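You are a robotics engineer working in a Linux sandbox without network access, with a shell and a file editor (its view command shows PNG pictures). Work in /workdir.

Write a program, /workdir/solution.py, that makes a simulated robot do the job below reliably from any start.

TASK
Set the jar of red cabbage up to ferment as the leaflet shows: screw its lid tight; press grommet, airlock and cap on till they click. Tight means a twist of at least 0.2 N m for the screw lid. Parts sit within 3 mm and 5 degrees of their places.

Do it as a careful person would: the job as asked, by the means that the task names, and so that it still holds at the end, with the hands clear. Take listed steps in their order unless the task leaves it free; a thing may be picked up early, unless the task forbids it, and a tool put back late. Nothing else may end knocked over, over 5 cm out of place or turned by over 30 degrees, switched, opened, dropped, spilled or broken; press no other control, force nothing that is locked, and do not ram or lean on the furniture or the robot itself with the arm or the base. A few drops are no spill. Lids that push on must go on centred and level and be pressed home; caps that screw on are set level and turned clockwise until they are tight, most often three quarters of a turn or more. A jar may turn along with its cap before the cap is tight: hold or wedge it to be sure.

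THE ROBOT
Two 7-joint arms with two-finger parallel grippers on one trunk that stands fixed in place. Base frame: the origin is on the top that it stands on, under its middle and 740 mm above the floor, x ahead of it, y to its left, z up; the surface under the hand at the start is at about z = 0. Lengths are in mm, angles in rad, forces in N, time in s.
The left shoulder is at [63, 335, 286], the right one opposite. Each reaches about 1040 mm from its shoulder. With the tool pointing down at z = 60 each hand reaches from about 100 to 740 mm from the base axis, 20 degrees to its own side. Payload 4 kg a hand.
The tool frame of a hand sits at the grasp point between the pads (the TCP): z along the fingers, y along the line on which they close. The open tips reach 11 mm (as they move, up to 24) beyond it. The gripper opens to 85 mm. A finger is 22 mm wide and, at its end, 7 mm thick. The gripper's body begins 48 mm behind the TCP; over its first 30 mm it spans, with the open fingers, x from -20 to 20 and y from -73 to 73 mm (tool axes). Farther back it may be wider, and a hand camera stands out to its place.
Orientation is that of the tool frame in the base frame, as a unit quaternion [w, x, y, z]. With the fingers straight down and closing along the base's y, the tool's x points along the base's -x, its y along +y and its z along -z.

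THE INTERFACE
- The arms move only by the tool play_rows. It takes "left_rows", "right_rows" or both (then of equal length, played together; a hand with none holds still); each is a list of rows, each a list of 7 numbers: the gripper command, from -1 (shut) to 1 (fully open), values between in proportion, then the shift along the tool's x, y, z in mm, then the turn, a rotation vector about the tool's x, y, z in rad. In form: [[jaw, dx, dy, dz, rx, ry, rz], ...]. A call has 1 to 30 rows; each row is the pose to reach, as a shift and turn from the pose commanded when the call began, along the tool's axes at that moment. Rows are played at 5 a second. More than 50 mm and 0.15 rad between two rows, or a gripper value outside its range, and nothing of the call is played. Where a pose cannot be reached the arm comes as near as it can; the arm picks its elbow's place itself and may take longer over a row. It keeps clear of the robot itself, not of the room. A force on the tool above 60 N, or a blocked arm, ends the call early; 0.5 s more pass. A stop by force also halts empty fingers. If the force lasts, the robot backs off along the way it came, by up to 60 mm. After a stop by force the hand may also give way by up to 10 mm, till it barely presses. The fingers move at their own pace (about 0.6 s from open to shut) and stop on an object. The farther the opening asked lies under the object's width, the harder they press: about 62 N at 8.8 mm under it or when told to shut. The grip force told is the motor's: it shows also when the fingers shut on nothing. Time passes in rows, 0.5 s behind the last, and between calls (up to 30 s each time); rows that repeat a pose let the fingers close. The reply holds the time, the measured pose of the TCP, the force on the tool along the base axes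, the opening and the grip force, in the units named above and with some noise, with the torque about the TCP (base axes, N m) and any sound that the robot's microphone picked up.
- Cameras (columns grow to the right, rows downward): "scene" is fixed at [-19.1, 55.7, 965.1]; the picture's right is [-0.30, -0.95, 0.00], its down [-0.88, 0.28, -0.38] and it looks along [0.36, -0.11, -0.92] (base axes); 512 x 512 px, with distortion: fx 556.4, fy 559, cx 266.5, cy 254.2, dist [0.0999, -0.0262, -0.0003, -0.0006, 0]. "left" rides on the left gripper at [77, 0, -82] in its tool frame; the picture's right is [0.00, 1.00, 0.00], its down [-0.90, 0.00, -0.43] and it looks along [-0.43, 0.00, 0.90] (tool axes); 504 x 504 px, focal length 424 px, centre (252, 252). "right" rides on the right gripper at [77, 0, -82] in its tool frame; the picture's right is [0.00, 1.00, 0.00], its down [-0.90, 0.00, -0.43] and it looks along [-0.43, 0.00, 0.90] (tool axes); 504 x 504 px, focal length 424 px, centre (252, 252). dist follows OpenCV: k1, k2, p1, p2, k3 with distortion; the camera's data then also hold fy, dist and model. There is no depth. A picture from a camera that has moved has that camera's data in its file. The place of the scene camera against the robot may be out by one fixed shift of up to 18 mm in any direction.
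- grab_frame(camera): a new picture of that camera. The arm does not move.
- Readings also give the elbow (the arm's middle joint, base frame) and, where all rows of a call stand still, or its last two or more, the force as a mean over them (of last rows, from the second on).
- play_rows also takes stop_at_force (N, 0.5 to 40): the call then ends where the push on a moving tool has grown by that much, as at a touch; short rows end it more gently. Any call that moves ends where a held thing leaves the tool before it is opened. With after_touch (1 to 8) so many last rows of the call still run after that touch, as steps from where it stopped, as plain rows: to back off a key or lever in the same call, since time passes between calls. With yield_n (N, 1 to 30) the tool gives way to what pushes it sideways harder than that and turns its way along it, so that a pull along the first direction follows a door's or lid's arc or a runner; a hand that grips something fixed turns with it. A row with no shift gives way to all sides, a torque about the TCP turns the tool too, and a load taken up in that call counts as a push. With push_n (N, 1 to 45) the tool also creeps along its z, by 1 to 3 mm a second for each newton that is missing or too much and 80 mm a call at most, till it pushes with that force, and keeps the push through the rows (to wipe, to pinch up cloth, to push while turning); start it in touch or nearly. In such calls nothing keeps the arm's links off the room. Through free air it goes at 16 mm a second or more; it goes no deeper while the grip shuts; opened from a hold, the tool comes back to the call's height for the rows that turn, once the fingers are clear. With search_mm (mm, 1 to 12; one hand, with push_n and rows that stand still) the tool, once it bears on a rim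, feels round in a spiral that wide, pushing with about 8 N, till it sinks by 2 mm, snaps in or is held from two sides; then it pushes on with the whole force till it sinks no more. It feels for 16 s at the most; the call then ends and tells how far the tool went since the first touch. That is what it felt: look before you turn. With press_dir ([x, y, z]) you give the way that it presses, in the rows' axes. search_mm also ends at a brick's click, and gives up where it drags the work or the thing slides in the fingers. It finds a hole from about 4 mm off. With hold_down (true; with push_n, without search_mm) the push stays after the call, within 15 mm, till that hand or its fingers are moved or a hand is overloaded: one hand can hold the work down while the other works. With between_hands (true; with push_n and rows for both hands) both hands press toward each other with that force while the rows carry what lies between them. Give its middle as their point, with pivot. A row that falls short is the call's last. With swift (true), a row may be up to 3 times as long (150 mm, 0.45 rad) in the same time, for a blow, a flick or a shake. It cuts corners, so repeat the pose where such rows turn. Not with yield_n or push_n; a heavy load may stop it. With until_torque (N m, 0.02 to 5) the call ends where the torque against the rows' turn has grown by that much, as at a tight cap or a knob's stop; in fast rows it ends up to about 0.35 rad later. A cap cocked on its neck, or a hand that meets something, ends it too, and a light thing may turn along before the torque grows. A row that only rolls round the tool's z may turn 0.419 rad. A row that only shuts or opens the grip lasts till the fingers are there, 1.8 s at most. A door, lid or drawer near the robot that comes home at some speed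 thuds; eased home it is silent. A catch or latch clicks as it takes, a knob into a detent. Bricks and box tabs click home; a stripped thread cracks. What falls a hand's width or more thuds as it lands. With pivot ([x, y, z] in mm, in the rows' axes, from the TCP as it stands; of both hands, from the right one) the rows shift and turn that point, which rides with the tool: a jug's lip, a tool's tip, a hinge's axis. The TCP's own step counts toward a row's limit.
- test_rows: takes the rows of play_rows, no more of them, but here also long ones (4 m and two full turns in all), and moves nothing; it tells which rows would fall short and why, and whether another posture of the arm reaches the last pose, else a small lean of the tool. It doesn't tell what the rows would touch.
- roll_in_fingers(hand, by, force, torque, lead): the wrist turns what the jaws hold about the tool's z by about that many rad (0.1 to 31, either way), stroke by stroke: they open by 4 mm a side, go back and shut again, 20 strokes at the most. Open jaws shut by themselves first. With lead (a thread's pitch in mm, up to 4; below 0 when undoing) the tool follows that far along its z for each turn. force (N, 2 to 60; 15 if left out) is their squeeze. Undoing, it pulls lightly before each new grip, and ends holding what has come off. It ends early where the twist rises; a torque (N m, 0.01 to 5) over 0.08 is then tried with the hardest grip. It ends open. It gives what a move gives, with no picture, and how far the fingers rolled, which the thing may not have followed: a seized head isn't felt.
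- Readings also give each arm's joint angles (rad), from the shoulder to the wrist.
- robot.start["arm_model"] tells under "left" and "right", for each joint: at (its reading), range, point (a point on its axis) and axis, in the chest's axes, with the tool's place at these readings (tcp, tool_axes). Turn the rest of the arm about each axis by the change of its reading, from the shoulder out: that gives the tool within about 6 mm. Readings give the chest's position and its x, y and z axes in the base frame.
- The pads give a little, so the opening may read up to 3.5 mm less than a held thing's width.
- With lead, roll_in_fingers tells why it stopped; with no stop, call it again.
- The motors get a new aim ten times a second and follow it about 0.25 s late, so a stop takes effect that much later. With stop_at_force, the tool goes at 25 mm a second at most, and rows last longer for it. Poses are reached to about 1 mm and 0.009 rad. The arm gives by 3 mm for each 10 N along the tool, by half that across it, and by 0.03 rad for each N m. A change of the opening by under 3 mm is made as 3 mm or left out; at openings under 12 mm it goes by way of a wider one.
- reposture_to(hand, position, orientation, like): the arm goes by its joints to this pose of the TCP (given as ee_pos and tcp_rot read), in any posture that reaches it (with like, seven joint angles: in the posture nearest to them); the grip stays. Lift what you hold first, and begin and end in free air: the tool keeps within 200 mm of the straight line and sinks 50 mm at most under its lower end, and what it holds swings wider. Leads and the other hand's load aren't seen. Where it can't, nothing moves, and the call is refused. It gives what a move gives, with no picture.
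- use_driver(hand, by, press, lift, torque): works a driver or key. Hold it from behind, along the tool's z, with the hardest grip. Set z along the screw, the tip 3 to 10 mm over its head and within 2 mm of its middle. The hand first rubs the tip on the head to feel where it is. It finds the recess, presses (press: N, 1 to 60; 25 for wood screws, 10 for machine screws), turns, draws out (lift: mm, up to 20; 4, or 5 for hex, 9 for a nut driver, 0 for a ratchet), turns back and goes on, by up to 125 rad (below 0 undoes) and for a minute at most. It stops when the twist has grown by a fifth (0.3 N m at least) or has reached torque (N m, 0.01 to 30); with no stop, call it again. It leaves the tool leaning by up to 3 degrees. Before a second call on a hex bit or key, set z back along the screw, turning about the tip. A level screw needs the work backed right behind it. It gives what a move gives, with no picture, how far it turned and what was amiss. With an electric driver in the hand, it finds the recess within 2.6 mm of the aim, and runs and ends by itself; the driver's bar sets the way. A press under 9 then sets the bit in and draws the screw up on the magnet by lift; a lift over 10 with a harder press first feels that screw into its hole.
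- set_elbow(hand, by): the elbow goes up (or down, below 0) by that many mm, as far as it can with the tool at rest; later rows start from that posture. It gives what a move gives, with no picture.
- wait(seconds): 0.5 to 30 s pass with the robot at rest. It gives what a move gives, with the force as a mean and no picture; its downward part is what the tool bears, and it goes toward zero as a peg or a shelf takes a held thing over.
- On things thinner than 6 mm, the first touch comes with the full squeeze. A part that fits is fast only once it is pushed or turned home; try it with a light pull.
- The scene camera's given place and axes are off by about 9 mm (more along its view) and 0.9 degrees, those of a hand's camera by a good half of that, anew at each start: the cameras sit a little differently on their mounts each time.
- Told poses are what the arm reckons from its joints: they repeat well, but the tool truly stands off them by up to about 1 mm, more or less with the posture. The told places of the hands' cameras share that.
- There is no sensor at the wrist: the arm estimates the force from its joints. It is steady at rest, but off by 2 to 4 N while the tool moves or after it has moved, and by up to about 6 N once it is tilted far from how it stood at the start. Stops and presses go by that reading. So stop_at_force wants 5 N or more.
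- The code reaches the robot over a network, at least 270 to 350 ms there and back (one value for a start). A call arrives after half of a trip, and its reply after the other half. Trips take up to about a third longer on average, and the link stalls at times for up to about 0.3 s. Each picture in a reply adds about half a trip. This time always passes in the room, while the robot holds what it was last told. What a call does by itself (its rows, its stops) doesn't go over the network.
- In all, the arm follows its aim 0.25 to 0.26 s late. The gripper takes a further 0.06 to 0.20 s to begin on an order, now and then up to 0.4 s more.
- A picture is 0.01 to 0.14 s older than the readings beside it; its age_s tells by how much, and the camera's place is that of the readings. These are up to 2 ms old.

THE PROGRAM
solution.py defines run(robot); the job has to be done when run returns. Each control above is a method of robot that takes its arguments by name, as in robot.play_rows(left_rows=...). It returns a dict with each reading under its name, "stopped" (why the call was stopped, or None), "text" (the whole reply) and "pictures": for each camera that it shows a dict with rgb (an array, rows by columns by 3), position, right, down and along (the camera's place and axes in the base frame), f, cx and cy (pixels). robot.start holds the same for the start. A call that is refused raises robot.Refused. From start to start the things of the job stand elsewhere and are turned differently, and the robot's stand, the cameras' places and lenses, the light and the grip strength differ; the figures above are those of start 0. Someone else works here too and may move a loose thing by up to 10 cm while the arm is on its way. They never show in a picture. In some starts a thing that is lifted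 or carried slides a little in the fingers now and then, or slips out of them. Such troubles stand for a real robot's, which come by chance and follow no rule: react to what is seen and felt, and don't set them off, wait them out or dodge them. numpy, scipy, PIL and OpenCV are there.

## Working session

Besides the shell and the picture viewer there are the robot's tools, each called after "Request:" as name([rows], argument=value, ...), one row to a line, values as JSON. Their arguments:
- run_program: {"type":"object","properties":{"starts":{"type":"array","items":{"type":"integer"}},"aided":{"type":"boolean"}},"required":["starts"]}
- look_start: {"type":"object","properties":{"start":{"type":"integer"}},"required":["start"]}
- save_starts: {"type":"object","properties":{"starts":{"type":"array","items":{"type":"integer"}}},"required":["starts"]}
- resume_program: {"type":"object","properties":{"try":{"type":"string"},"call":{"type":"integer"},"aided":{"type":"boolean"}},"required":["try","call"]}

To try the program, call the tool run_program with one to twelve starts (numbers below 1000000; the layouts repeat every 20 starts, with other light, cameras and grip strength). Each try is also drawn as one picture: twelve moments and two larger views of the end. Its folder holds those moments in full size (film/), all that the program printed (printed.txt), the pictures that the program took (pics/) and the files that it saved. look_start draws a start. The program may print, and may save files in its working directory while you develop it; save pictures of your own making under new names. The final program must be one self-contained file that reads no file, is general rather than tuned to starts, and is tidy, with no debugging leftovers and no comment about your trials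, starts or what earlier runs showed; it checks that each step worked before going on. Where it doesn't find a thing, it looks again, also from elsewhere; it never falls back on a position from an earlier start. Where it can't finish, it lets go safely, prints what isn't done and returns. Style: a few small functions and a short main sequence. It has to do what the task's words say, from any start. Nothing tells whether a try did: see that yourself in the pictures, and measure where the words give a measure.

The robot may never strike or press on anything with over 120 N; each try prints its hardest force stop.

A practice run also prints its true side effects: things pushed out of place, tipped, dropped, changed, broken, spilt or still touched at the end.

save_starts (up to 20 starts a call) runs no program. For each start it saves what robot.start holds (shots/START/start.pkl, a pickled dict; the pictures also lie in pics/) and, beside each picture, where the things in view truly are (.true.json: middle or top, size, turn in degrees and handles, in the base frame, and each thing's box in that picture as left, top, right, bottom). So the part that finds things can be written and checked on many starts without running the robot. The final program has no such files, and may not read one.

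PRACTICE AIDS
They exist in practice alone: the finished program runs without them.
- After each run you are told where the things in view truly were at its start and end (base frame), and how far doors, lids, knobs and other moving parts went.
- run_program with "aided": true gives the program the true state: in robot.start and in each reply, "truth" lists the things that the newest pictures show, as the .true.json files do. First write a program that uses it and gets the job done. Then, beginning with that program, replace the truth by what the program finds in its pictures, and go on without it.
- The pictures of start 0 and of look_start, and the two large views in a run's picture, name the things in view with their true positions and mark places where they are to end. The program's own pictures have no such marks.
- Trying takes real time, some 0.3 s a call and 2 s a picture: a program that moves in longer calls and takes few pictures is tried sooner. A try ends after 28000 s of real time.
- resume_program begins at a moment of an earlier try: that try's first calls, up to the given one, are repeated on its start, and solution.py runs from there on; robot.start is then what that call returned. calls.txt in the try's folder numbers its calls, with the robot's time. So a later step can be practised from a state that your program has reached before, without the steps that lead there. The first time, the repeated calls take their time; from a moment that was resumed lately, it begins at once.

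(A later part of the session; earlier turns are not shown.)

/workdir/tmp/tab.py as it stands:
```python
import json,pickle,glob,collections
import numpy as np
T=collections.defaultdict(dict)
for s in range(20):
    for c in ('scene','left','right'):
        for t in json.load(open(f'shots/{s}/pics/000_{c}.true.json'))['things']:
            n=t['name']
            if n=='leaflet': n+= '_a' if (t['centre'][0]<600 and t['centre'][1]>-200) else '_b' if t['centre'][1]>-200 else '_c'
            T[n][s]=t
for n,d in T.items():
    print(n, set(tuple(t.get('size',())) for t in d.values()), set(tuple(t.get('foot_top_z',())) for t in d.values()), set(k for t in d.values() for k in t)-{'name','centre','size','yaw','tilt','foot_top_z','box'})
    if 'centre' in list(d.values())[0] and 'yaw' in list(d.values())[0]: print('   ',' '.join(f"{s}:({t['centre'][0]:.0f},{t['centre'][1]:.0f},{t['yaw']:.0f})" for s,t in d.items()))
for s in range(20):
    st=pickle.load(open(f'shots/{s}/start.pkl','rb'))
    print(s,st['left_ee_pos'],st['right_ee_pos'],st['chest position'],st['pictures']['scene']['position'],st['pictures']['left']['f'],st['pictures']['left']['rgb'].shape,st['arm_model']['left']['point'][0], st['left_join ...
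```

View /workdir/runs/002_start2/pics/000_left.png

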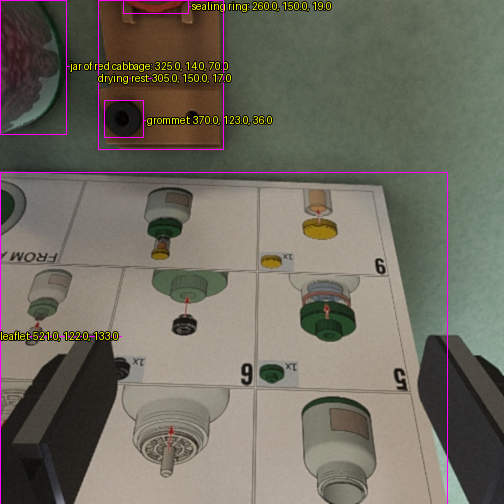

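```bash
mkdir -p /workdir/dev && cd /workdir && cat > dev/lib0.py <<'E'
import numpy as np, cv2, pickle, json
from scipy.spatial.transform import Rotation as Rot

def quat_R(q):
    return Rot.from_quat([q[1], q[2], q[3], q[0]]).as_matrix()
DOWN = np.diag([-1.0, 1.0, -1.0])
def Rz(a): return Rot.from_rotvec([0,0,a]).as_matrix()
def Ry(a): return Rot.from_rotvec([0,a,0]).as_matrix()
def Rx(a): return Rot.from_rotvec([a,0,0]).as_matrix()
def down(yaw=0.0, pitch=0.0):
    return Rz(yaw) @ Ry(-pitch) @ DOWN
CAM = np.array([77.,0,-82.]); CAMDIR=np.array([-0.431,0,0.9024])
def jaw(w): return float(np.clip(w/85*2-1,-1,1))

class Arm:
    def __init__(s, robot, side, sh):
        s.r=robot; s.side=side; s.sh=sh; s.jaw=1.0
    def g(s,k): return s.sh['last'][s.side+'_'+k]
    @property
    def p(s): return np.array(s.g('ee_pos'),float)
    @property
    def R(s): return quat_R(s.g('tcp_rot'))
    @property
    def F(s): return np.array(s.g('contact_force'),float)
    def upd(s,rep):
        s.sh['last']={**s.sh['last'],**rep}
        return rep
    def play(s, rows, **kw):
        return s.upd(s.r.play_rows(**{s.side+'_rows':[[float(x) for x in r] for r in rows]}, **kw))
    def rows(s,p,R,step=45,rstep=0.14,n=None):
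        d=s.R.T@(np.asarray(p,float)-s.p); rv=Rot.from_matrix(s.R.T@R).as_rotvec()
        n=n or max(1,int(np.ceil(max(np.linalg.norm(d)/step,np.linalg.norm(rv)/rstep))))
        return [[s.jaw,*(d*(i+1)/n),*(rv*(i+1)/n)] for i in range(n)]
    def move(s,p,R=None,step=45,rstep=0.14,hold=0,**kw):
        R=s.R if R is None else R
        while True:
            rows=s.rows(p,R,step,rstep)
            rows+= [rows[-1]]*hold
            rep=s.play(rows[:30],**kw)
            if len(rows)<=30 or rep['stopped']: break
        e=np.asarray(p)-s.p
        if rep['stopped'] or np.linalg.norm(e)>3: print('move',s.side,np.round(p,1),'err',e.round(1),rep['stopped'])
        return rep
    def grip(s,w,n=4):
        s.jaw=jaw(w)
        return s.play([[s.jaw,0,0,0,0,0,0]]*n)
    def look(s,cam=None):
        return s.upd(s.r.grab_frame(camera=cam or s.side))
    def view(s,target,dist,R):
        c=np.asarray(target,float)-R@CAMDIR*dist
        return c-R@CAM
def things(rep):
    t=rep['truth']
    if isinstance(t,dict): t=t.get('things',t)
    return {x['name']:x for x in t}
E
cat > dev/e1.py <<'E'
def run(robot):
    sh={'last':dict(robot.start)}
    L=Arm(robot,'left',sh); Rr=Arm(robot,'right',sh)
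    print(type(robot.start['truth']), str(robot.start['truth'])[:300])
    T=things(robot.start)
    rep=Rr.move([300,-330,330],down()); print(rep['text']); print(list(rep.keys()), list(rep['pictures']))
    R=down(0,0.55)
    for y in (240,130,10):
        for (x,z) in ((510,185),(470,90)):
            p=L.view([x,y,z],215,R)
            p[2]=max(p[2],215)
            print(p)
            L.move([p[0],p[1],p[2]],R,hold=1); rep=L.look()
    print(rep['text'])
E
cat dev/lib0.py dev/e1.py > solution.py
```

```text
(no output)
```

Request:
run_program(starts=[2], aided=true)

```text
start 2: the program ran to its end; ended at 16 s after 13 calls; force stops 0; side effects: none; picture: runs/003_start2/film.png
truly, at the start (base frame, mm): jar of red cabbage middle [325.0, 14.0, 70.0], turned -111.0 degrees; press grid middle [445.0, -201.0, 16.0], turned 171.0 degrees; stoneware weight middle [285.0, -226.0, 13.0], turned 79.0 degrees; sealing ring middle [260.0, 150.0, 19.0], turned -90.0 degrees; float middle [166.0, 223.0, 17.0], turned -128.0 degrees; screw lid middle [104.0, -133.0, 22.0], turned -109.0 degrees; grommet middle [370.0, 123.0, 36.0], turned -90.0 degrees; airlock cup middle [249.0, 238.0, 18.0], turned -10.0 degrees; airlock cap middle [200.0, -19.0, 8.0], turned -127.0 degrees; leaflet middle [521.0, 122.0, 133.0], turned -92.0 degrees; drying rest middle [305.0, 150.0, 17.0], turned -90.0 degrees; leaflet middle [721.0, 180.0, 133.0], turned 90.0 degrees; new burr middle [220.0, -360.0, 41.0], turned -90.0 degrees
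truly, at the end (base frame, mm): jar of red cabbage middle [325.0, 14.0, 70.0], turned -111.0 degrees; press grid middle [445.0, -201.0, 16.0], turned 171.0 degrees; stoneware weight middle [285.0, -226.0, 13.0], turned 79.0 degrees; sealing ring middle [260.0, 150.0, 19.0], turned -90.0 degrees; float middle [166.0, 223.0, 17.0], turned -128.0 degrees; screw lid middle [104.0, -133.0, 22.0], turned -109.0 degrees; grommet middle [370.0, 123.0, 36.0], turned -90.0 degrees; airlock cup middle [249.0, 238.0, 18.0], turned -10.0 degrees; airlock cap middle [200.0, -19.0, 8.0], turned -127.0 degrees; leaflet middle [521.0, 122.0, 133.0], turned -92.0 degrees; copper hopper middle [255.0, -490.0, 144.0], turned -90.0 degrees; drying rest middle [305.0, 150.0, 17.0], turned -90.0 degrees; coffee mill middle [255.0, -490.0, 103.0], turned -90.0 degrees; new burr middle [220.0, -360.0, 41.0], turned -90.0 degrees; leaflet middle [721.0, 180.0, 133.0], turned 90.0 degrees
<class 'list'> [{'name': 'jar of red cabbage', 'centre': [325.0, 14.0, 70.0], 'size': [116.0, 116.0, 140.0], 'yaw': -111.0, 'tilt': 0, 'foot_top_z': [0.0, 140.0]}, {'name': 'press grid', 'centre': [445.0, -201.0, 16.0], 'size': [58.0, 58.0, 31.0], 'yaw': 171.0, 'tilt': 0, 'foot_top_z': [0.0, 31.0]}, {'name': 'ston
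clock: 3.0
left_ee_pos: [400.8, 225.4, 289.0]
left_tcp_rot: [0.0, -0.001, 1.0, 0.0]
left_contact_force: [0.0, 0.0, 0.0]
left_ft_torque: [-0.01, 0.01, 0.0]
left_gripper_width: 85.1
left_grasp_force: 0.0
left_joint angles: [-0.284, 0.199, -0.693, 1.747, 0.134, 1.243, 2.698]
left_elbow: [134.0, 359.1, 699.1]
right_ee_pos: [300.1, -329.8, 329.3]
right_tcp_rot: [0.0, -0.001, 1.0, 0.001]
right_contact_force: [-1.8, 1.0, -2.5]
right_ft_torque: [-0.13, -0.28, -0.05]
right_gripper_width: 85.1
right_grasp_force: 0.1
right_joint angles: [0.375, -0.182, 0.309, 1.941, 0.054, 1.374, 3.061]
right_elbow: [-7.0, -363.1, 700.0]
right joints allow a turn about the tool's z of: [6.283, 0.0]
chest position: [-0.0, -0.1, 285.8]
chest axes: [[1.0, 0.0, 0.0], [0.0, 1.0, 0.0], [0.0, 0.0, 1.0]]
['stopped', 'text', 'clock', 'left_ee_pos', 'left_tcp_rot', 'left_contact_force', 'left_ft_torque', 'left_gripper_width', 'left_grasp_force', 'left_joint angles', 'left_elbow', 'right_ee_pos', 'right_tcp_rot', 'right_contact_force', 'right_ft_torque', 'right_gripper_width', 'right_grasp_force', 'right_joint angles', 'right_elbow', "right joints allow a turn about the tool's z of", 'chest position', 'chest axes', 'truth', 'pictures'] []
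[438.09587073 240.         272.30849142]
[398.09587073 240.         215.        ]
[438.09587073 130.         272.30849142]
[398.09587073 130.         215.        ]
[438.09587073  10.         272.30849142]
[398.09587073  10.         215.        ]
taken
```

```bash
cd /workdir && ls runs/003_start2 runs/003_start2/pics; cat runs/003_start2/calls.txt | cut -c1-200; cat > dev/mont.py <<'E'
import sys,glob
from PIL import Image, ImageDraw
# usage: mont.py out cols size rot files...
out,cols,size,rot=sys.argv[1],int(sys.argv[2]),int(sys.argv[3]),int(sys.argv[4])
fs=sys.argv[5:]
rows=(len(fs)+cols-1)//cols
M=Image.new('RGB',(cols*size,rows*size))
for i,f in enumerate(fs):
    im=Image.open(f).convert('RGB').rotate(rot).resize((size,size),Image.LANCZOS)
    ImageDraw.Draw(im).text((3,3),f.split('/')[-1],fill=(255,255,0))
    M.paste(im,((i%cols)*size,(i//cols)*size))
M.save(out)
E
python3 dev/mont.py tmp/m.png 3 620 180 $(ls runs/003_start2/pics/*left.png | grep -v 000_)
```

```text
runs/003_start2:
calls.txt
film
film.png
pics
printed.txt
solution.py

runs/003_start2/pics:
000_left.json
000_left.png
000_right.json
000_right.png
000_scene.json
000_scene.png
003_left.json
003_left.png
006_left.json
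006_left.png
008_left.json
008_left.png
011_left.json
011_left.png
013_left.json
013_left.png
015_left.json
015_left.png
1 3.0 s play_rows
2 4.9 s play_rows
3 5.2 s grab_frame
4 7.0 s play_rows
5 7.3 s grab_frame
6 9.2 s play_rows
7 9.5 s grab_frame
8 11.1 s play_rows
9 11.4 s grab_frame
10 13.4 s play_rows
11 13.7 s grab_frame
12 15.3 s play_rows
13 15.6 s grab_frame
```

View /workdir/tmp/m.png

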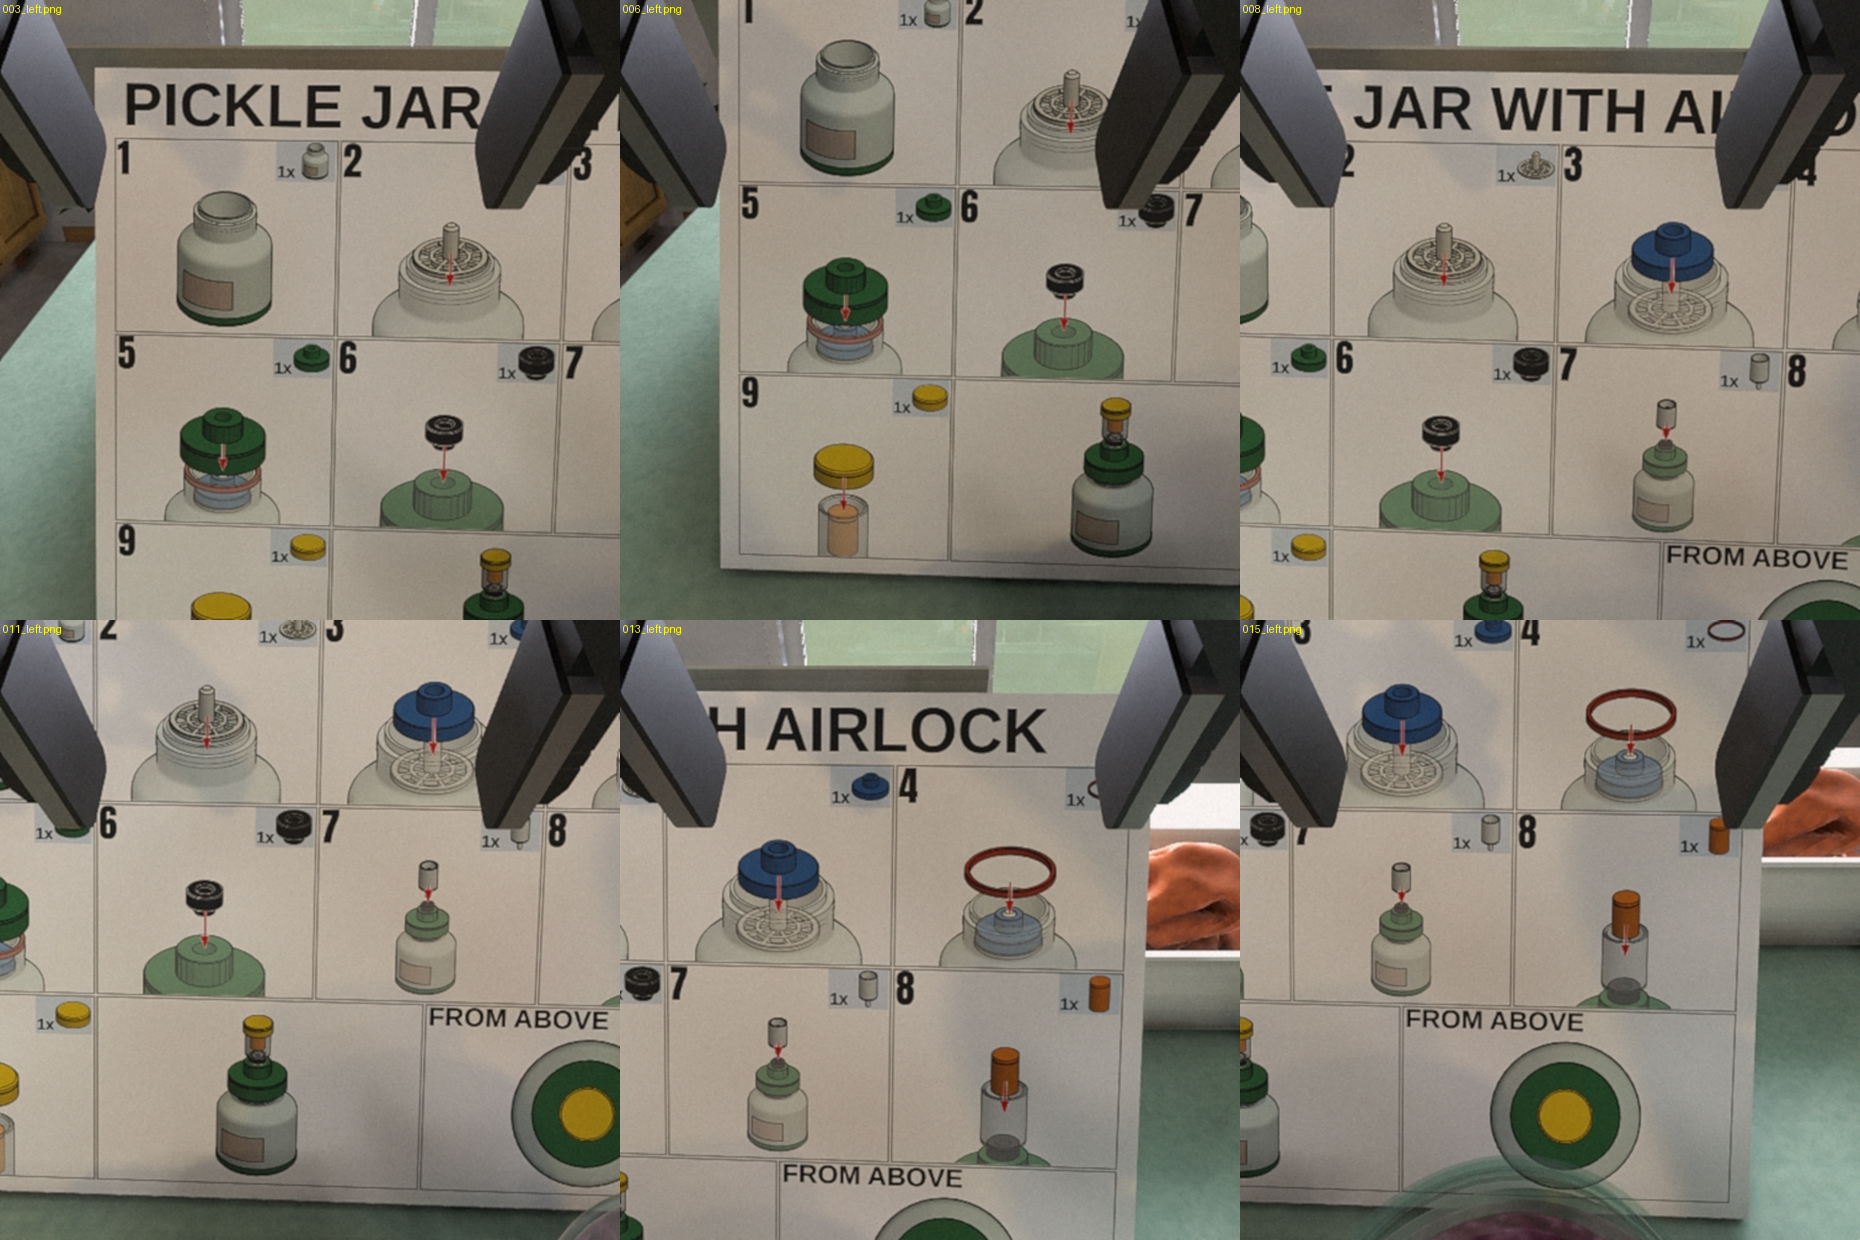

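```bash
cd /workdir && cat > dev/e2.py <<'E'
def run(robot):
    sh={'last':dict(robot.start)}
    L=Arm(robot,'left',sh); Rr=Arm(robot,'right',sh)
    T=things(robot.start)
    def shot(A,name,c,yaw,pitch,d):
        R=down(yaw,pitch)
        p=A.view(c,d,R)
        A.move([p[0],p[1],max(p[2]+80,230)],R)
        rep=A.move(p,R,hold=2)
        rep=A.look(); pic=rep['pictures'][A.side]
        pickle.dump(pic,open(f'{name}.pkl','wb'))
        cv2.imwrite(f'{name}.png',pic['rgb'][:,:,::-1])
        print(name,A.p,A.g('joint angles'))
        A.move([p[0],p[1],max(p[2]+80,230)],R)
    c=lambda n:np.array(T[n]['centre'])
    shot(Rr,'grid_top',c('press grid'),-0.2,0,150)
    shot(Rr,'grid_side',c('press grid'),-0.2,0.7,150)
    shot(Rr,'weight_top',c('stoneware weight'),-0.2,0,150)
    shot(Rr,'weight_side',c('stoneware weight'),-0.2,0.7,150)
    shot(Rr,'jar_top',c('jar of red cabbage')+[0,0,60],0,0,160)
    shot(Rr,'jar_side',c('jar of red cabbage')+[0,0,60],0,0.75,170)
    Rr.move([250,-150,300],down(-1.5))
    Rr.move([250,-150,300],down(-2.8))
    shot(Rr,'lid_top',c('screw lid'),-2.8,0,170)
    shot(Rr,'lid_side',c('screw lid'),-2.8,0.6,190)
    Rr.move([300,-300,330],down(-2.8))
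    shot(L,'ring_top',c('sealing ring'),0.2,0,150)
    shot(L,'ring_side',c('sealing ring'),0.2,0.7,160)
    shot(L,'grom_top',c('grommet'),0.0,0,130)
    shot(L,'grom_side',c('grommet'),0.0,0.7,150)
    shot(L,'cup_top',c('airlock cup'),1.4,0,140)
    shot(L,'cup_side',c('airlock cup'),2.97,0.7,150)
    shot(L,'float_top',c('float'),2.97,0,140)
    shot(L,'float_side',c('float'),2.97,0.6,160)
E
cat dev/lib0.py dev/e2.py > solution.py
```

```text
(no output)
```

Request:
run_program(starts=[2], aided=true)

```text
start 2: the program ran to its end; ended at 113 s after 67 calls; force stops 0; side effects: none; picture: runs/004_start2/film.png
truly, at the start (base frame, mm): jar of red cabbage middle [325.0, 14.0, 70.0], turned -111.0 degrees; press grid middle [445.0, -201.0, 16.0], turned 171.0 degrees; stoneware weight middle [285.0, -226.0, 13.0], turned 79.0 degrees; sealing ring middle [260.0, 150.0, 19.0], turned -90.0 degrees; float middle [166.0, 223.0, 17.0], turned -128.0 degrees; screw lid middle [104.0, -133.0, 22.0], turned -109.0 degrees; grommet middle [370.0, 123.0, 36.0], turned -90.0 degrees; airlock cup middle [249.0, 238.0, 18.0], turned -10.0 degrees; airlock cap middle [200.0, -19.0, 8.0], turned -127.0 degrees; leaflet middle [521.0, 122.0, 133.0], turned -92.0 degrees; drying rest middle [305.0, 150.0, 17.0], turned -90.0 degrees; leaflet middle [721.0, 180.0, 133.0], turned 90.0 degrees; new burr middle [220.0, -360.0, 41.0], turned -90.0 degrees
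truly, at the end (base frame, mm): jar of red cabbage middle [325.0, 14.0, 70.0], turned -111.0 degrees; press grid middle [445.0, -201.0, 16.0], turned 171.0 degrees; stoneware weight middle [285.0, -226.0, 13.0], turned 79.0 degrees; sealing ring middle [260.0, 150.0, 19.0], turned -90.0 degrees; float middle [166.0, 223.0, 17.0], turned -128.0 degrees; screw lid middle [104.0, -133.0, 22.0], turned -109.0 degrees; grommet middle [370.0, 123.0, 36.0], turned -90.0 degrees; airlock cup middle [249.0, 238.0, 18.0], turned -10.0 degrees; airlock cap middle [200.0, -19.0, 8.0], turned -127.0 degrees; knurled nut middle [255.0, -490.0, 205.0], turned -90.0 degrees; drying rest middle [305.0, 150.0, 17.0], turned -90.0 degrees; copper hopper middle [255.0, -490.0, 144.0], turned -90.0 degrees; new burr middle [220.0, -360.0, 41.0], turned -90.0 degrees; coffee mill middle [255.0, -490.0, 103.0], turned -90.0 degrees; leaflet middle [521.0, 122.0, 133.0], turned -92.0 degrees
grid_top [ 457.  -203.2   69.8] [-0.028, 0.654, -0.485, 1.918, 0.468, 0.682, 2.199]
grid_side [ 419.5 -196.7   64.3] [0.463, 0.747, -0.475, 2.532, 2.033, 1.016, 0.112]
weight_top [ 296.1 -227.7   65.7] [0.171, 0.415, -0.295, 2.428, 0.361, 0.335, 2.15]
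move right [ 260.6 -221.    61.8] err [  -0.5   -0.5 -169.2] None
weight_side [ 261.1 -220.5  231. ] [-0.016, -0.44, -1.035, 2.532, 0.475, 0.642, 1.557]
jar_top [333.1  14.4 193. ] [0.269, 0.639, -1.011, 1.682, 0.586, 1.152, 1.703]
jar_side [277.9  13.1 184.2] [0.979, 0.55, -0.782, 2.114, 1.234, 1.262, 0.607]
move right [ 100.5 -134.2   93.4] err [-0.3 -3.  -1. ] None
lid_top [ 100.8 -131.2   94.4] [-0.796, -0.75, -1.513, 2.529, -0.977, 0.962, 0.361]
move right [ 100.5 -134.2  230. ] err [0.5 3.5 0.5] None
lid_side [ 155.8 -115.1   93.9] [-1.672, -0.899, -2.033, 2.061, -0.745, 1.445, 0.466]
ring_top [271.4 152.3  72.4] [0.274, 0.457, -0.536, 2.36, 0.546, 0.438, 1.67]
move left [226.6 143.2  71.9] err [  0.3   3.4 -10.5] None
ring_side [226.3 139.8  82.4] [-0.632, -1.363, -1.504, 2.529, -1.211, 0.756, 2.859]
grom_top [390.6 123.5  71.3] [-2.311, -0.588, -2.674, 2.009, -0.429, 0.642, 3.058]
move left [345.1 123.   84.8] err [ -0.4  -0.3 -48.4] None
grom_side [345.5 123.3 133.2] [-1.15, -0.738, -1.819, 2.513, 1.093, -0.185, 1.084]
move left [251.8 254.4  62.3] err [ -1.8  -0.7 -20.2] None
cup_top [253.6 255.1  82.5] [-0.564, 0.866, -1.503, 2.529, 1.152, 0.981, -0.068]
cup_side [273.7 233.6  66. ] [-0.22, 0.984, -0.831, 1.901, 0.431, 1.241, -0.705]
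move left [149.6 225.8  61.3] err [   0.6    0.2 -106.9] None
float_top [149.  225.6 168.2] [-0.707, -0.541, -0.913, 2.529, -0.494, 1.031, 0.312]
float_side [194.4 218.   73.2] [-0.141, 0.808, -0.817, 2.204, 0.358, 0.934, -0.789]
```

```bash
cd /workdir/runs/004_start2 && ls && python3 ../../dev/mont.py ../../tmp/m.png 4 504 180 grid_top.png grid_side.png weight_top.png weight_side.png jar_top.png jar_side.png lid_top.png lid_side.png ring_top.png ring_side.png grom_top.png grom_side.png cup_top.png cup_side.png float_top.png float_side.png
```

```text
calls.txt
cup_side.pkl
cup_side.png
cup_top.pkl
cup_top.png
film
film.png
float_side.pkl
float_side.png
float_top.pkl
float_top.png
grid_side.pkl
grid_side.png
grid_top.pkl
grid_top.png
grom_side.pkl
grom_side.png
grom_top.pkl
grom_top.png
jar_side.pkl
jar_side.png
jar_top.pkl
jar_top.png
lid_side.pkl
lid_side.png
lid_top.pkl
lid_top.png
pics
printed.txt
ring_side.pkl
ring_side.png
ring_top.pkl
ring_top.png
solution.py
weight_side.pkl
weight_side.png
weight_top.pkl
weight_top.png
```

View /workdir/tmp/m.png

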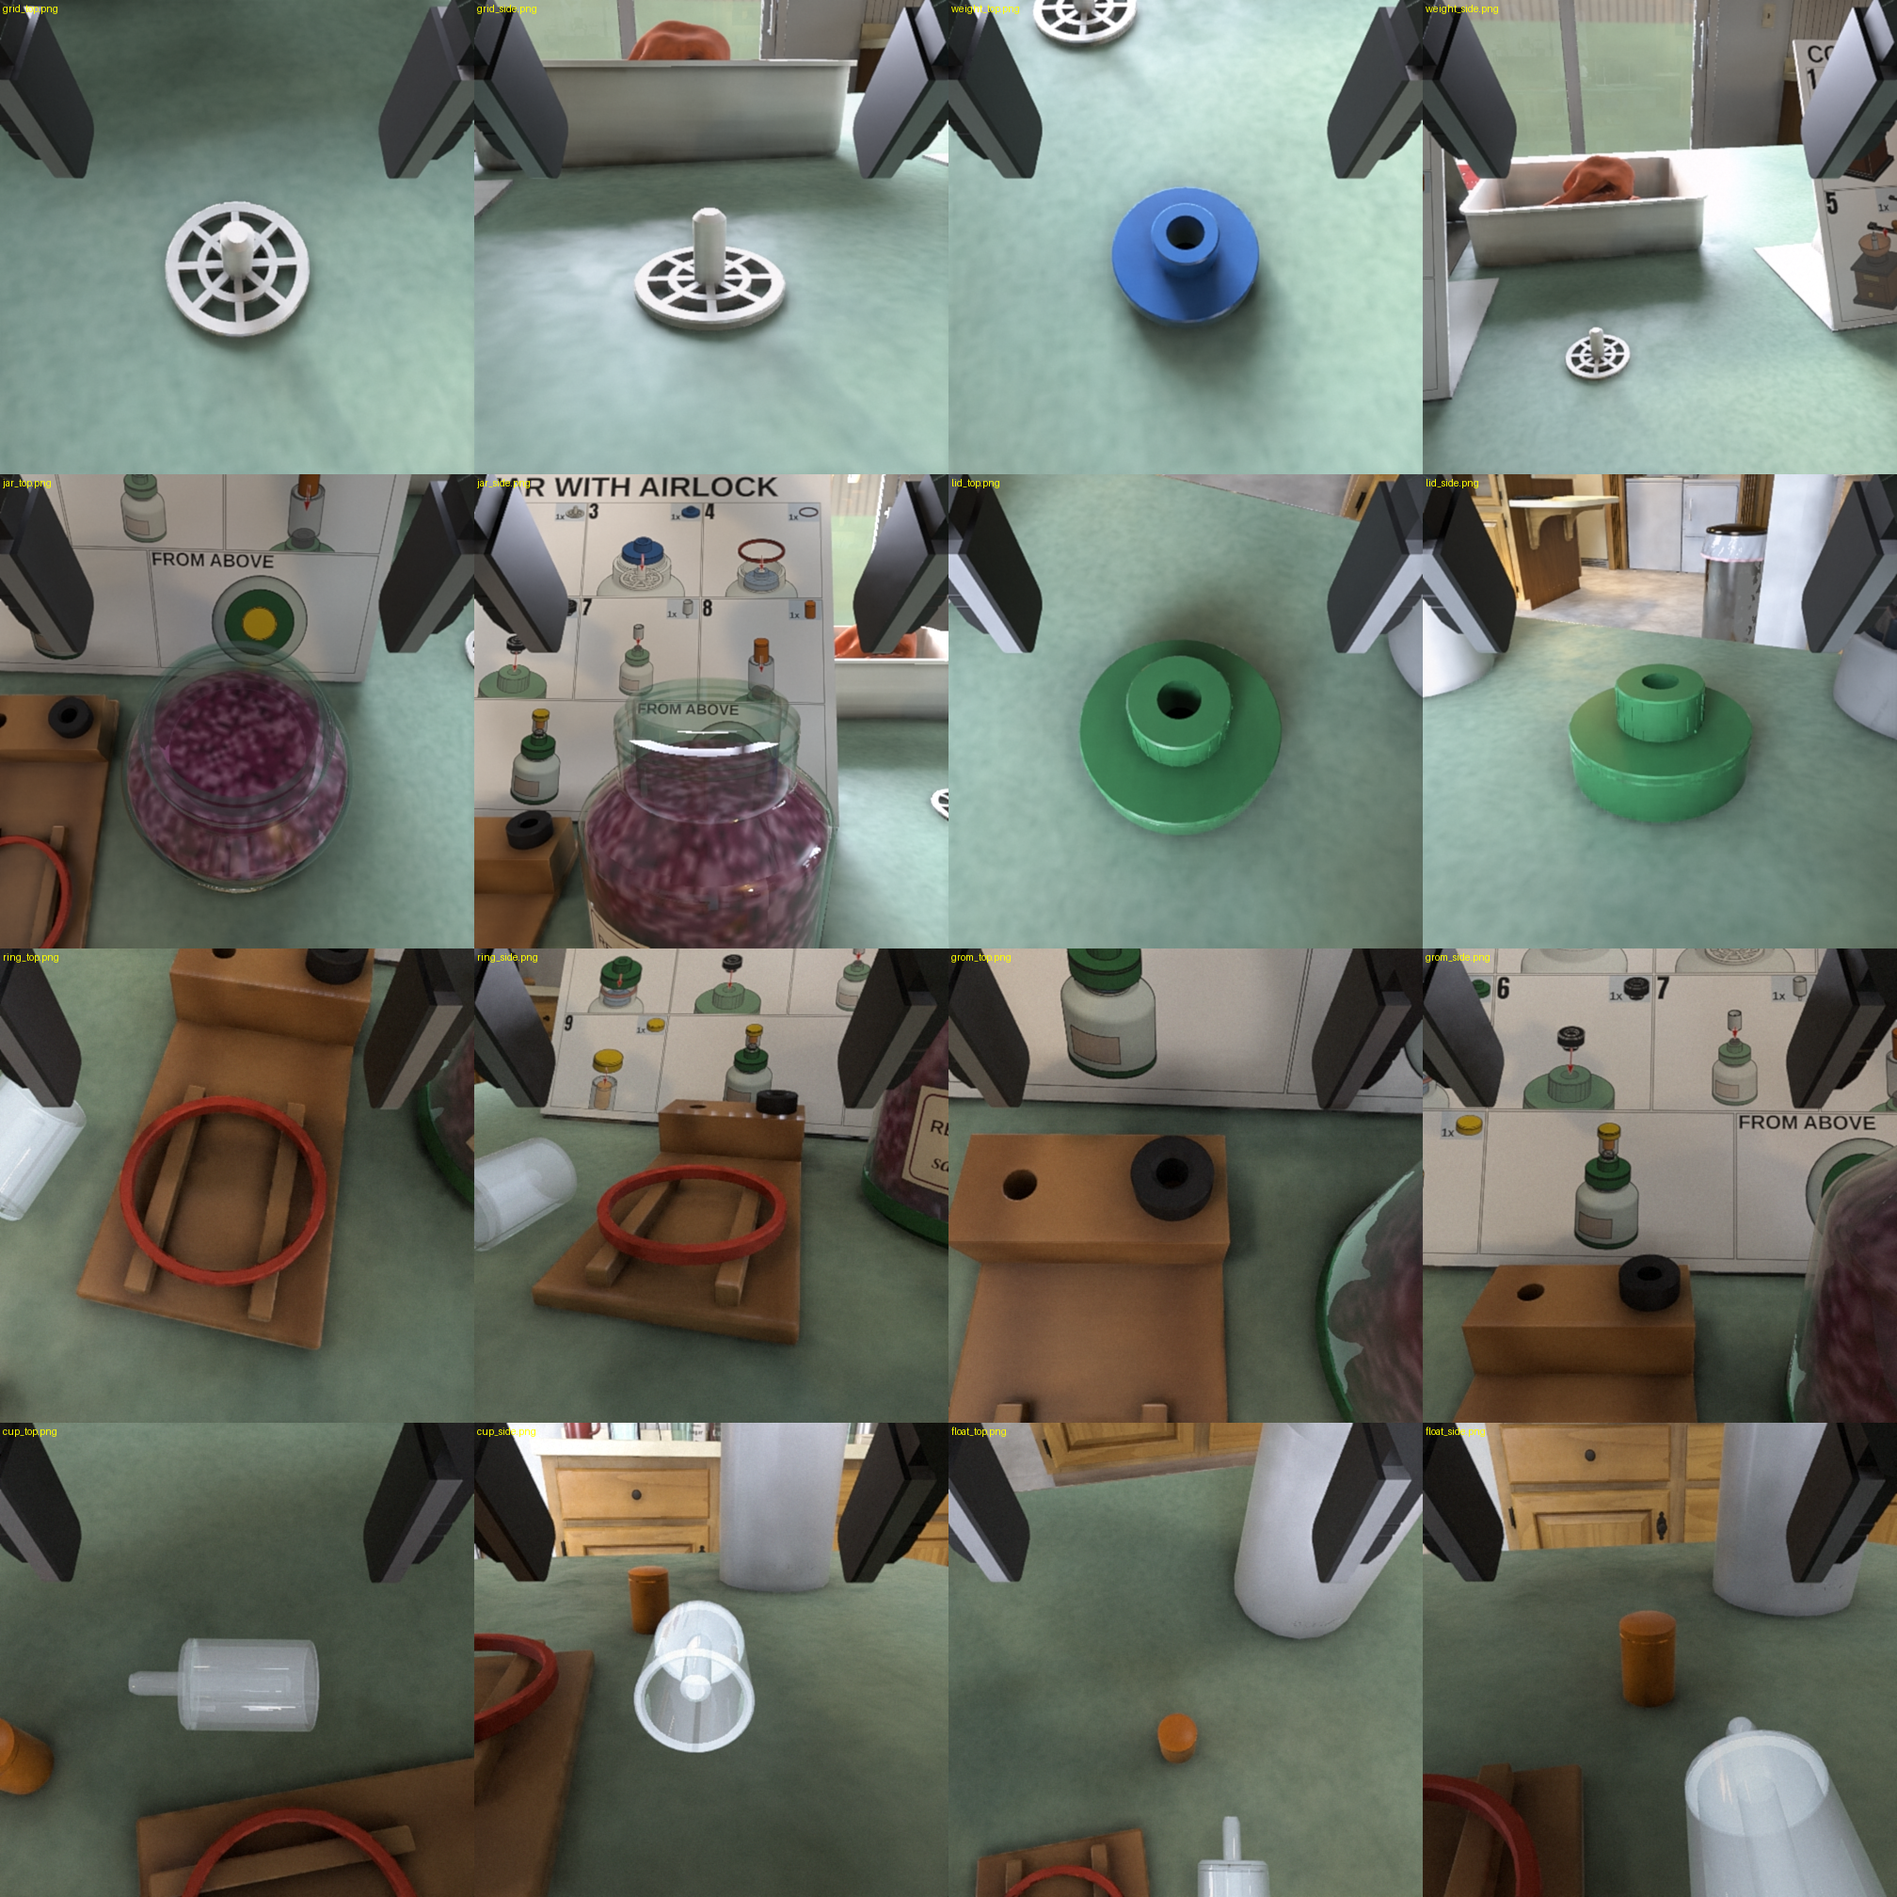

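```bash
cd /workdir
cat > tmp/kin.py <<'E'
import pickle,numpy as np
from scipy.spatial.transform import Rotation as Rot
np.set_printoptions(precision=3,suppress=True)
for s in (0,2,9):
  st=pickle.load(open(f'shots/{s}/start.pkl','rb'))
  for side in ('left','right'):
    m=st['arm_model'][side]
    def fk(q):
        R=np.eye(3);t=np.zeros(3);P=[];A=[]
        for i in range(7):
            p=np.array(m['point'][i]);a=np.array(m['axis'][i]);a/=np.linalg.norm(a)
            P.append(R@p+t);A.append(R@a)
            Ri=Rot.from_rotvec(a*(q[i]-m['at'][i])).as_matrix()
            t=R@(p-Ri@p)+t;R=R@Ri
        return np.array(P),np.array(A),R@m['tcp']+t,R@np.array(m['tool_axes']).T
    P,A,t,R=fk(np.zeros(7))
    if s!=9: print(side);print(np.c_[P,A]);print(t);print(R)
    if s==2:
      for q,p in ({'left':[([-0.22,0.984,-0.831,1.901,0.431,1.241,-0.705],[273.7,233.6,66])],'right':[([0.979,0.55,-0.782,2.114,1.234,1.262,0.607],[277.9,13.1,184.2]),([-1.672,-0.899,-2.033,2.061,-0.745,1.445,0.466],[155.8,-115.1,93.9])]}[side]):
        print('chk',fk(q)[2]+st['chest position']-p)
E
python3 tmp/kin.py
```

```text
left
[[  60.     330.    -128.3      0.       0.      -1.   ]
 [  59.98   335.323    0.      -0.       1.       0.   ]
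 [  59.983  341.759  210.485   -0.      -0.       1.   ]
 [  60.001  335.352  420.845    0.       1.      -0.   ]
 [  59.976  328.985  629.246   -0.      -0.       1.   ]
 [  60.003  328.784  735.147   -0.       1.      -0.   ]
 [  59.956  328.662  902.547   -0.       0.       1.   ]]
[  59.879  328.681 1044.647]
[[-1.  0. -0.]
 [-0. -1.  0.]
 [-0.  0.  1.]]
right
[[  60.    -330.    -128.3      0.       0.       1.   ]
 [  59.959 -335.412    0.       0.       1.       0.   ]
 [  59.953 -341.763  210.405    0.      -0.      -1.   ]
 [  59.914 -335.322  420.741   -0.       1.      -0.   ]
 [  59.907 -328.971  629.146    0.      -0.      -1.   ]
 [  59.886 -328.772  735.113   -0.       1.       0.   ]
 [  59.907 -328.62   902.513    0.       0.      -1.   ]]
[  59.892 -328.644 1044.613]
[[-1.  0. -0.]
 [-0. -1. -0.]
 [-0. -0.  1.]]
left
[[  60.     330.    -128.3      0.       0.      -1.   ]
 [  60.013  335.412    0.       0.       1.       0.   ]
 [  59.998  341.802  210.384    0.       0.       1.   ]
 [  60.073  335.399  420.771    0.       1.      -0.   ]
 [  60.053  328.984  629.176    0.       0.       1.   ]
 [  60.141  328.819  735.088   -0.       1.      -0.   ]
 [  60.089  328.685  902.488    0.       0.       1.   ]]
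[  60.121  328.655 1044.588]
[[-1.  0.  0.]
 [-0. -1.  0.]
 [ 0.  0.  1.]]
chk [ 0.042  0.063 -0.016]
right
[[  60.    -330.    -128.3      0.       0.       1.   ]
 [  60.037 -335.401    0.      -0.       1.       0.   ]
 [  60.039 -341.801  210.415    0.       0.      -1.   ]
 [  60.056 -335.333  420.792   -0.       1.       0.   ]
 [  60.065 -328.966  629.195   -0.       0.      -1.   ]
 [  60.101 -328.856  735.109   -0.       1.       0.   ]
 [  60.067 -328.654  902.609   -0.       0.      -1.   ]]
[  60.078 -328.682 1044.609]
[[-1.  0.  0.]
 [-0. -1. -0.]
 [ 0. -0.  1.]]
chk [-0.207 -0.083  0.33 ]
chk [-0.151  0.157 -0.246]
```

```bash
cd /workdir && cat > tmp/post.py <<'E'
import pickle,numpy as np,cv2
def proj(pic,P):
    Rm=np.array([pic['right'],pic['down'],pic['along']]);t=-Rm@pic['position']
    K=np.array([[pic['f'],0,pic['cx']],[0,pic.get('fy',pic['f']),pic['cy']],[0,0,1]])
    return cv2.projectPoints(np.array(P,float),cv2.Rodrigues(Rm)[0],t,K,np.array(pic.get('dist',np.zeros(5)),float))[0][:,0]
out=[]
for s in (3,12,19):
    pic=pickle.load(open(f'shots/{s}/start.pkl','rb'))['pictures']['scene']
    im=cv2.resize(pic['rgb'][:,:,::-1],None,fx=1.25,fy=1.25,interpolation=cv2.INTER_CUBIC)
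    def line(P,c): cv2.polylines(im,[np.int32(proj(pic,P)*1.25)],False,c,1,cv2.LINE_AA)
    a=np.linspace(0,6.283,40)
    line([[0,0,z] for z in range(0,600 if s!=3 else 1000,50)],(0,0,255))
    for z in range(0,600 if s!=3 else 1000,100): line([[-20,0,z],[20,0,z]],(0,0,255))
    line(np.c_[50*np.cos(a),50*np.sin(a),0*a],(0,255,255))
    line([[75,27,120],[75,-27,120],[-90,-27,120],[-90,27,120],[75,27,120]],(0,255,0))
    for y in (330,-330):
        line(np.c_[60+46*np.cos(a),y+46*np.sin(a),0*a],(0,255,255))
    out.append(im)
cv2.imwrite('tmp/m.png',np.hstack(out))
E
python3 tmp/post.py
```

```text
(no output)
```

View /workdir/tmp/m.png

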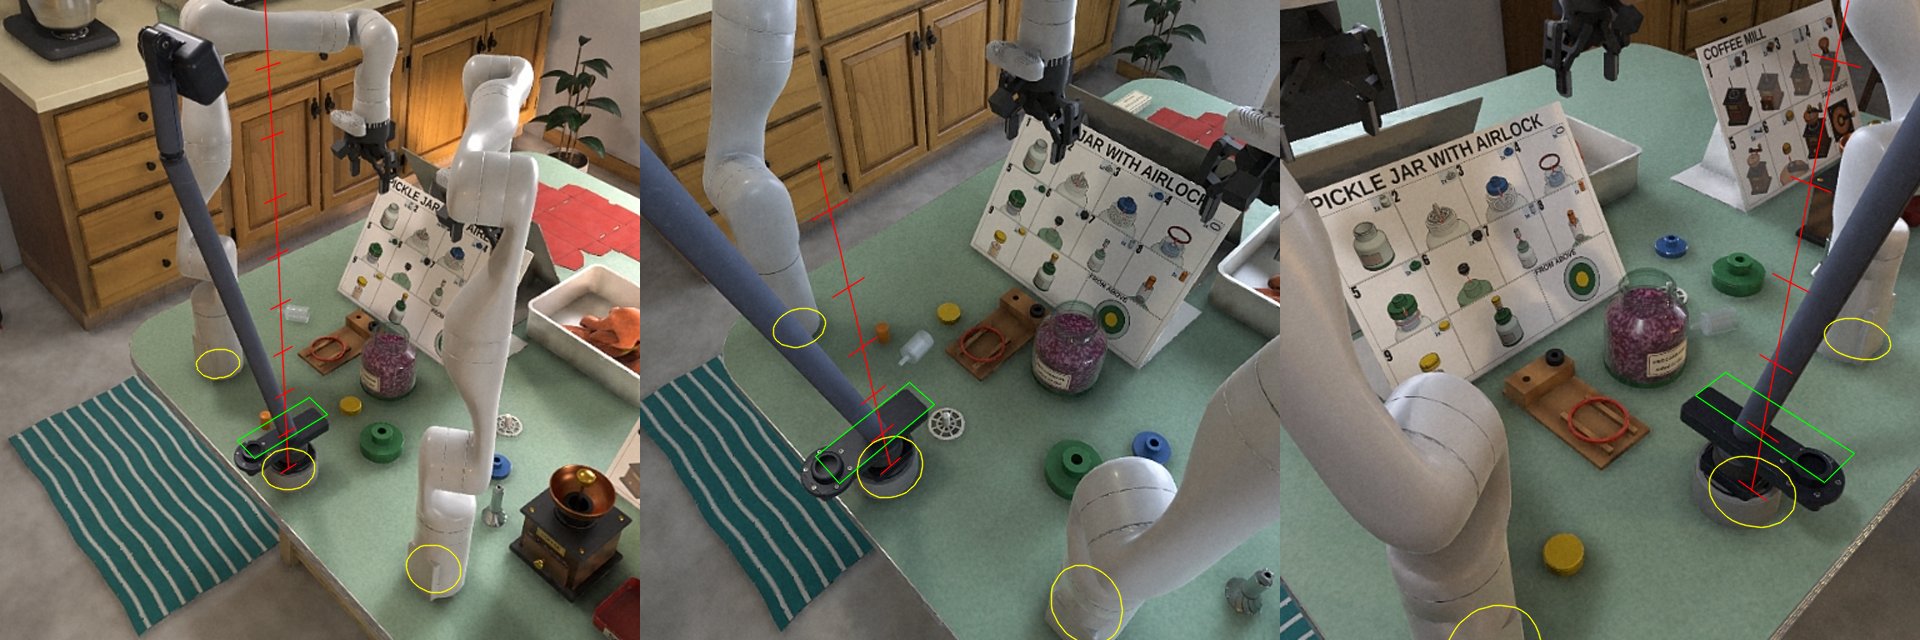

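```bash
cd /workdir && cat >> dev/lib0.py <<'E'

UPPER, FORE, HANDLEN = 420.8, 314.4, 309.5
def posture(sign, p, R):
    """Elbow-up joint angles (None if out of reach), elbow, wrist."""
    S=np.array([60.,330.*sign,285.8]); W=np.asarray(p,float)-HANDLEN*R[:,2]
    d=W-S; L=np.linalg.norm(d)
    c=(L*L-UPPER**2-FORE**2)/(2*UPPER*FORE)
    if abs(c)>1: return None
    q4=np.arccos(c); az=np.arctan2(d[1],d[0])
    q2=np.arctan2(np.hypot(d[0],d[1]),d[2])-np.arctan2(FORE*np.sin(q4),UPPER+FORE*c)
    a,b,g=Rot.from_matrix((Rz(az)@Ry(q2+q4)).T@R@Rz(np.pi)).as_euler('ZYZ')
    return np.array([-sign*az,q2,0,q4,sign*a,b,sign*g])
def R_quat(R):
    x,y,z,w=Rot.from_matrix(R).as_quat(); return [float(w),float(x),float(y),float(z)]
def swing(A,p,R):
    q=posture(1 if A.side=='left' else -1,p,R)
    t0=A.sh['last']['clock']
    try:
        rep=A.upd(A.r.reposture_to(hand=A.side,position=[float(x) for x in p],orientation=R_quat(R),like=[float(x) for x in q]))
    except A.r.Refused as e:
        print('REFUSED',A.side,np.round(p),q.round(2),e); return None
    print('swing',A.side,np.round(p),'like',q.round(2),'got',A.g('joint angles'),'err',(A.p-p).round(1),'dt %.1f'%(rep['clock']-t0),rep['stopped'])
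    return rep
def outward(A,p,turn=0.0):
    """Tool down with the camera on the side away from the arm's base, turned by turn."""
    az=np.arctan2(p[1]-(330 if A.side=='left' else -330),p[0]-60)
    return down(az+np.pi+turn)
def snap(A,name,cam=None):
    rep=A.look(cam); pic=dict(rep['pictures'][cam or A.side]); pic['truth']=rep.get('truth'); pic['p']=A.p; pic['R']=A.R; pic['w']=A.g('gripper_width')
    pickle.dump(pic,open(f'{name}.pkl','wb')); cv2.imwrite(f'{name}.png',pic['rgb'][:,:,::-1])
    return rep
E
cat > dev/e3.py <<'E'
def run(robot):
    sh={'last':dict(robot.start)}
    L=Arm(robot,'left',sh); Rr=Arm(robot,'right',sh)
    PARK={'left':np.array([280,600,360.]),'right':np.array([280,-600,380.])}
    for A in (L,Rr):
        A.move([A.p[0],A.p[1],max(A.p[2],370)])
    swing(Rr,PARK['right'],outward(Rr,PARK['right']))
    for A,sg in ((L,1),(Rr,-1)):
        p=np.array([290,120.*sg,310])
        rep=swing(A,p,outward(A,p,-2.6))
        if rep and sg==1: print(rep['text'])
        for i in range(6):
            if i: A.play([[1,0,0,0,0,0,-1.04*k/3] for k in (1,2,3,3)])
            else: A.play([[1,0,0,0,0,0,0]])
            snap(A,f'{A.side}_{i}'); print(A.p,A.g('joint angles'))
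        p=np.array([240,100.*sg,200])
        for i,t in enumerate((2.2,0,-2.2)):
            if i: A.play([[1,0,0,0,0,0,2.2*k/6] for k in (1,2,3,4,5,6,6)])
            else: A.move(p,outward(A,p,t),hold=1)
            snap(A,f'{A.side}_{i+6}'); print(A.p,A.g('joint angles'))
        A.move([290,120.*sg,330])
        swing(A,PARK[A.side],outward(A,PARK[A.side]))
    snap(L,'scene','scene')
E
cat dev/lib0.py dev/e3.py > solution.py
```

```text
(no output)
```

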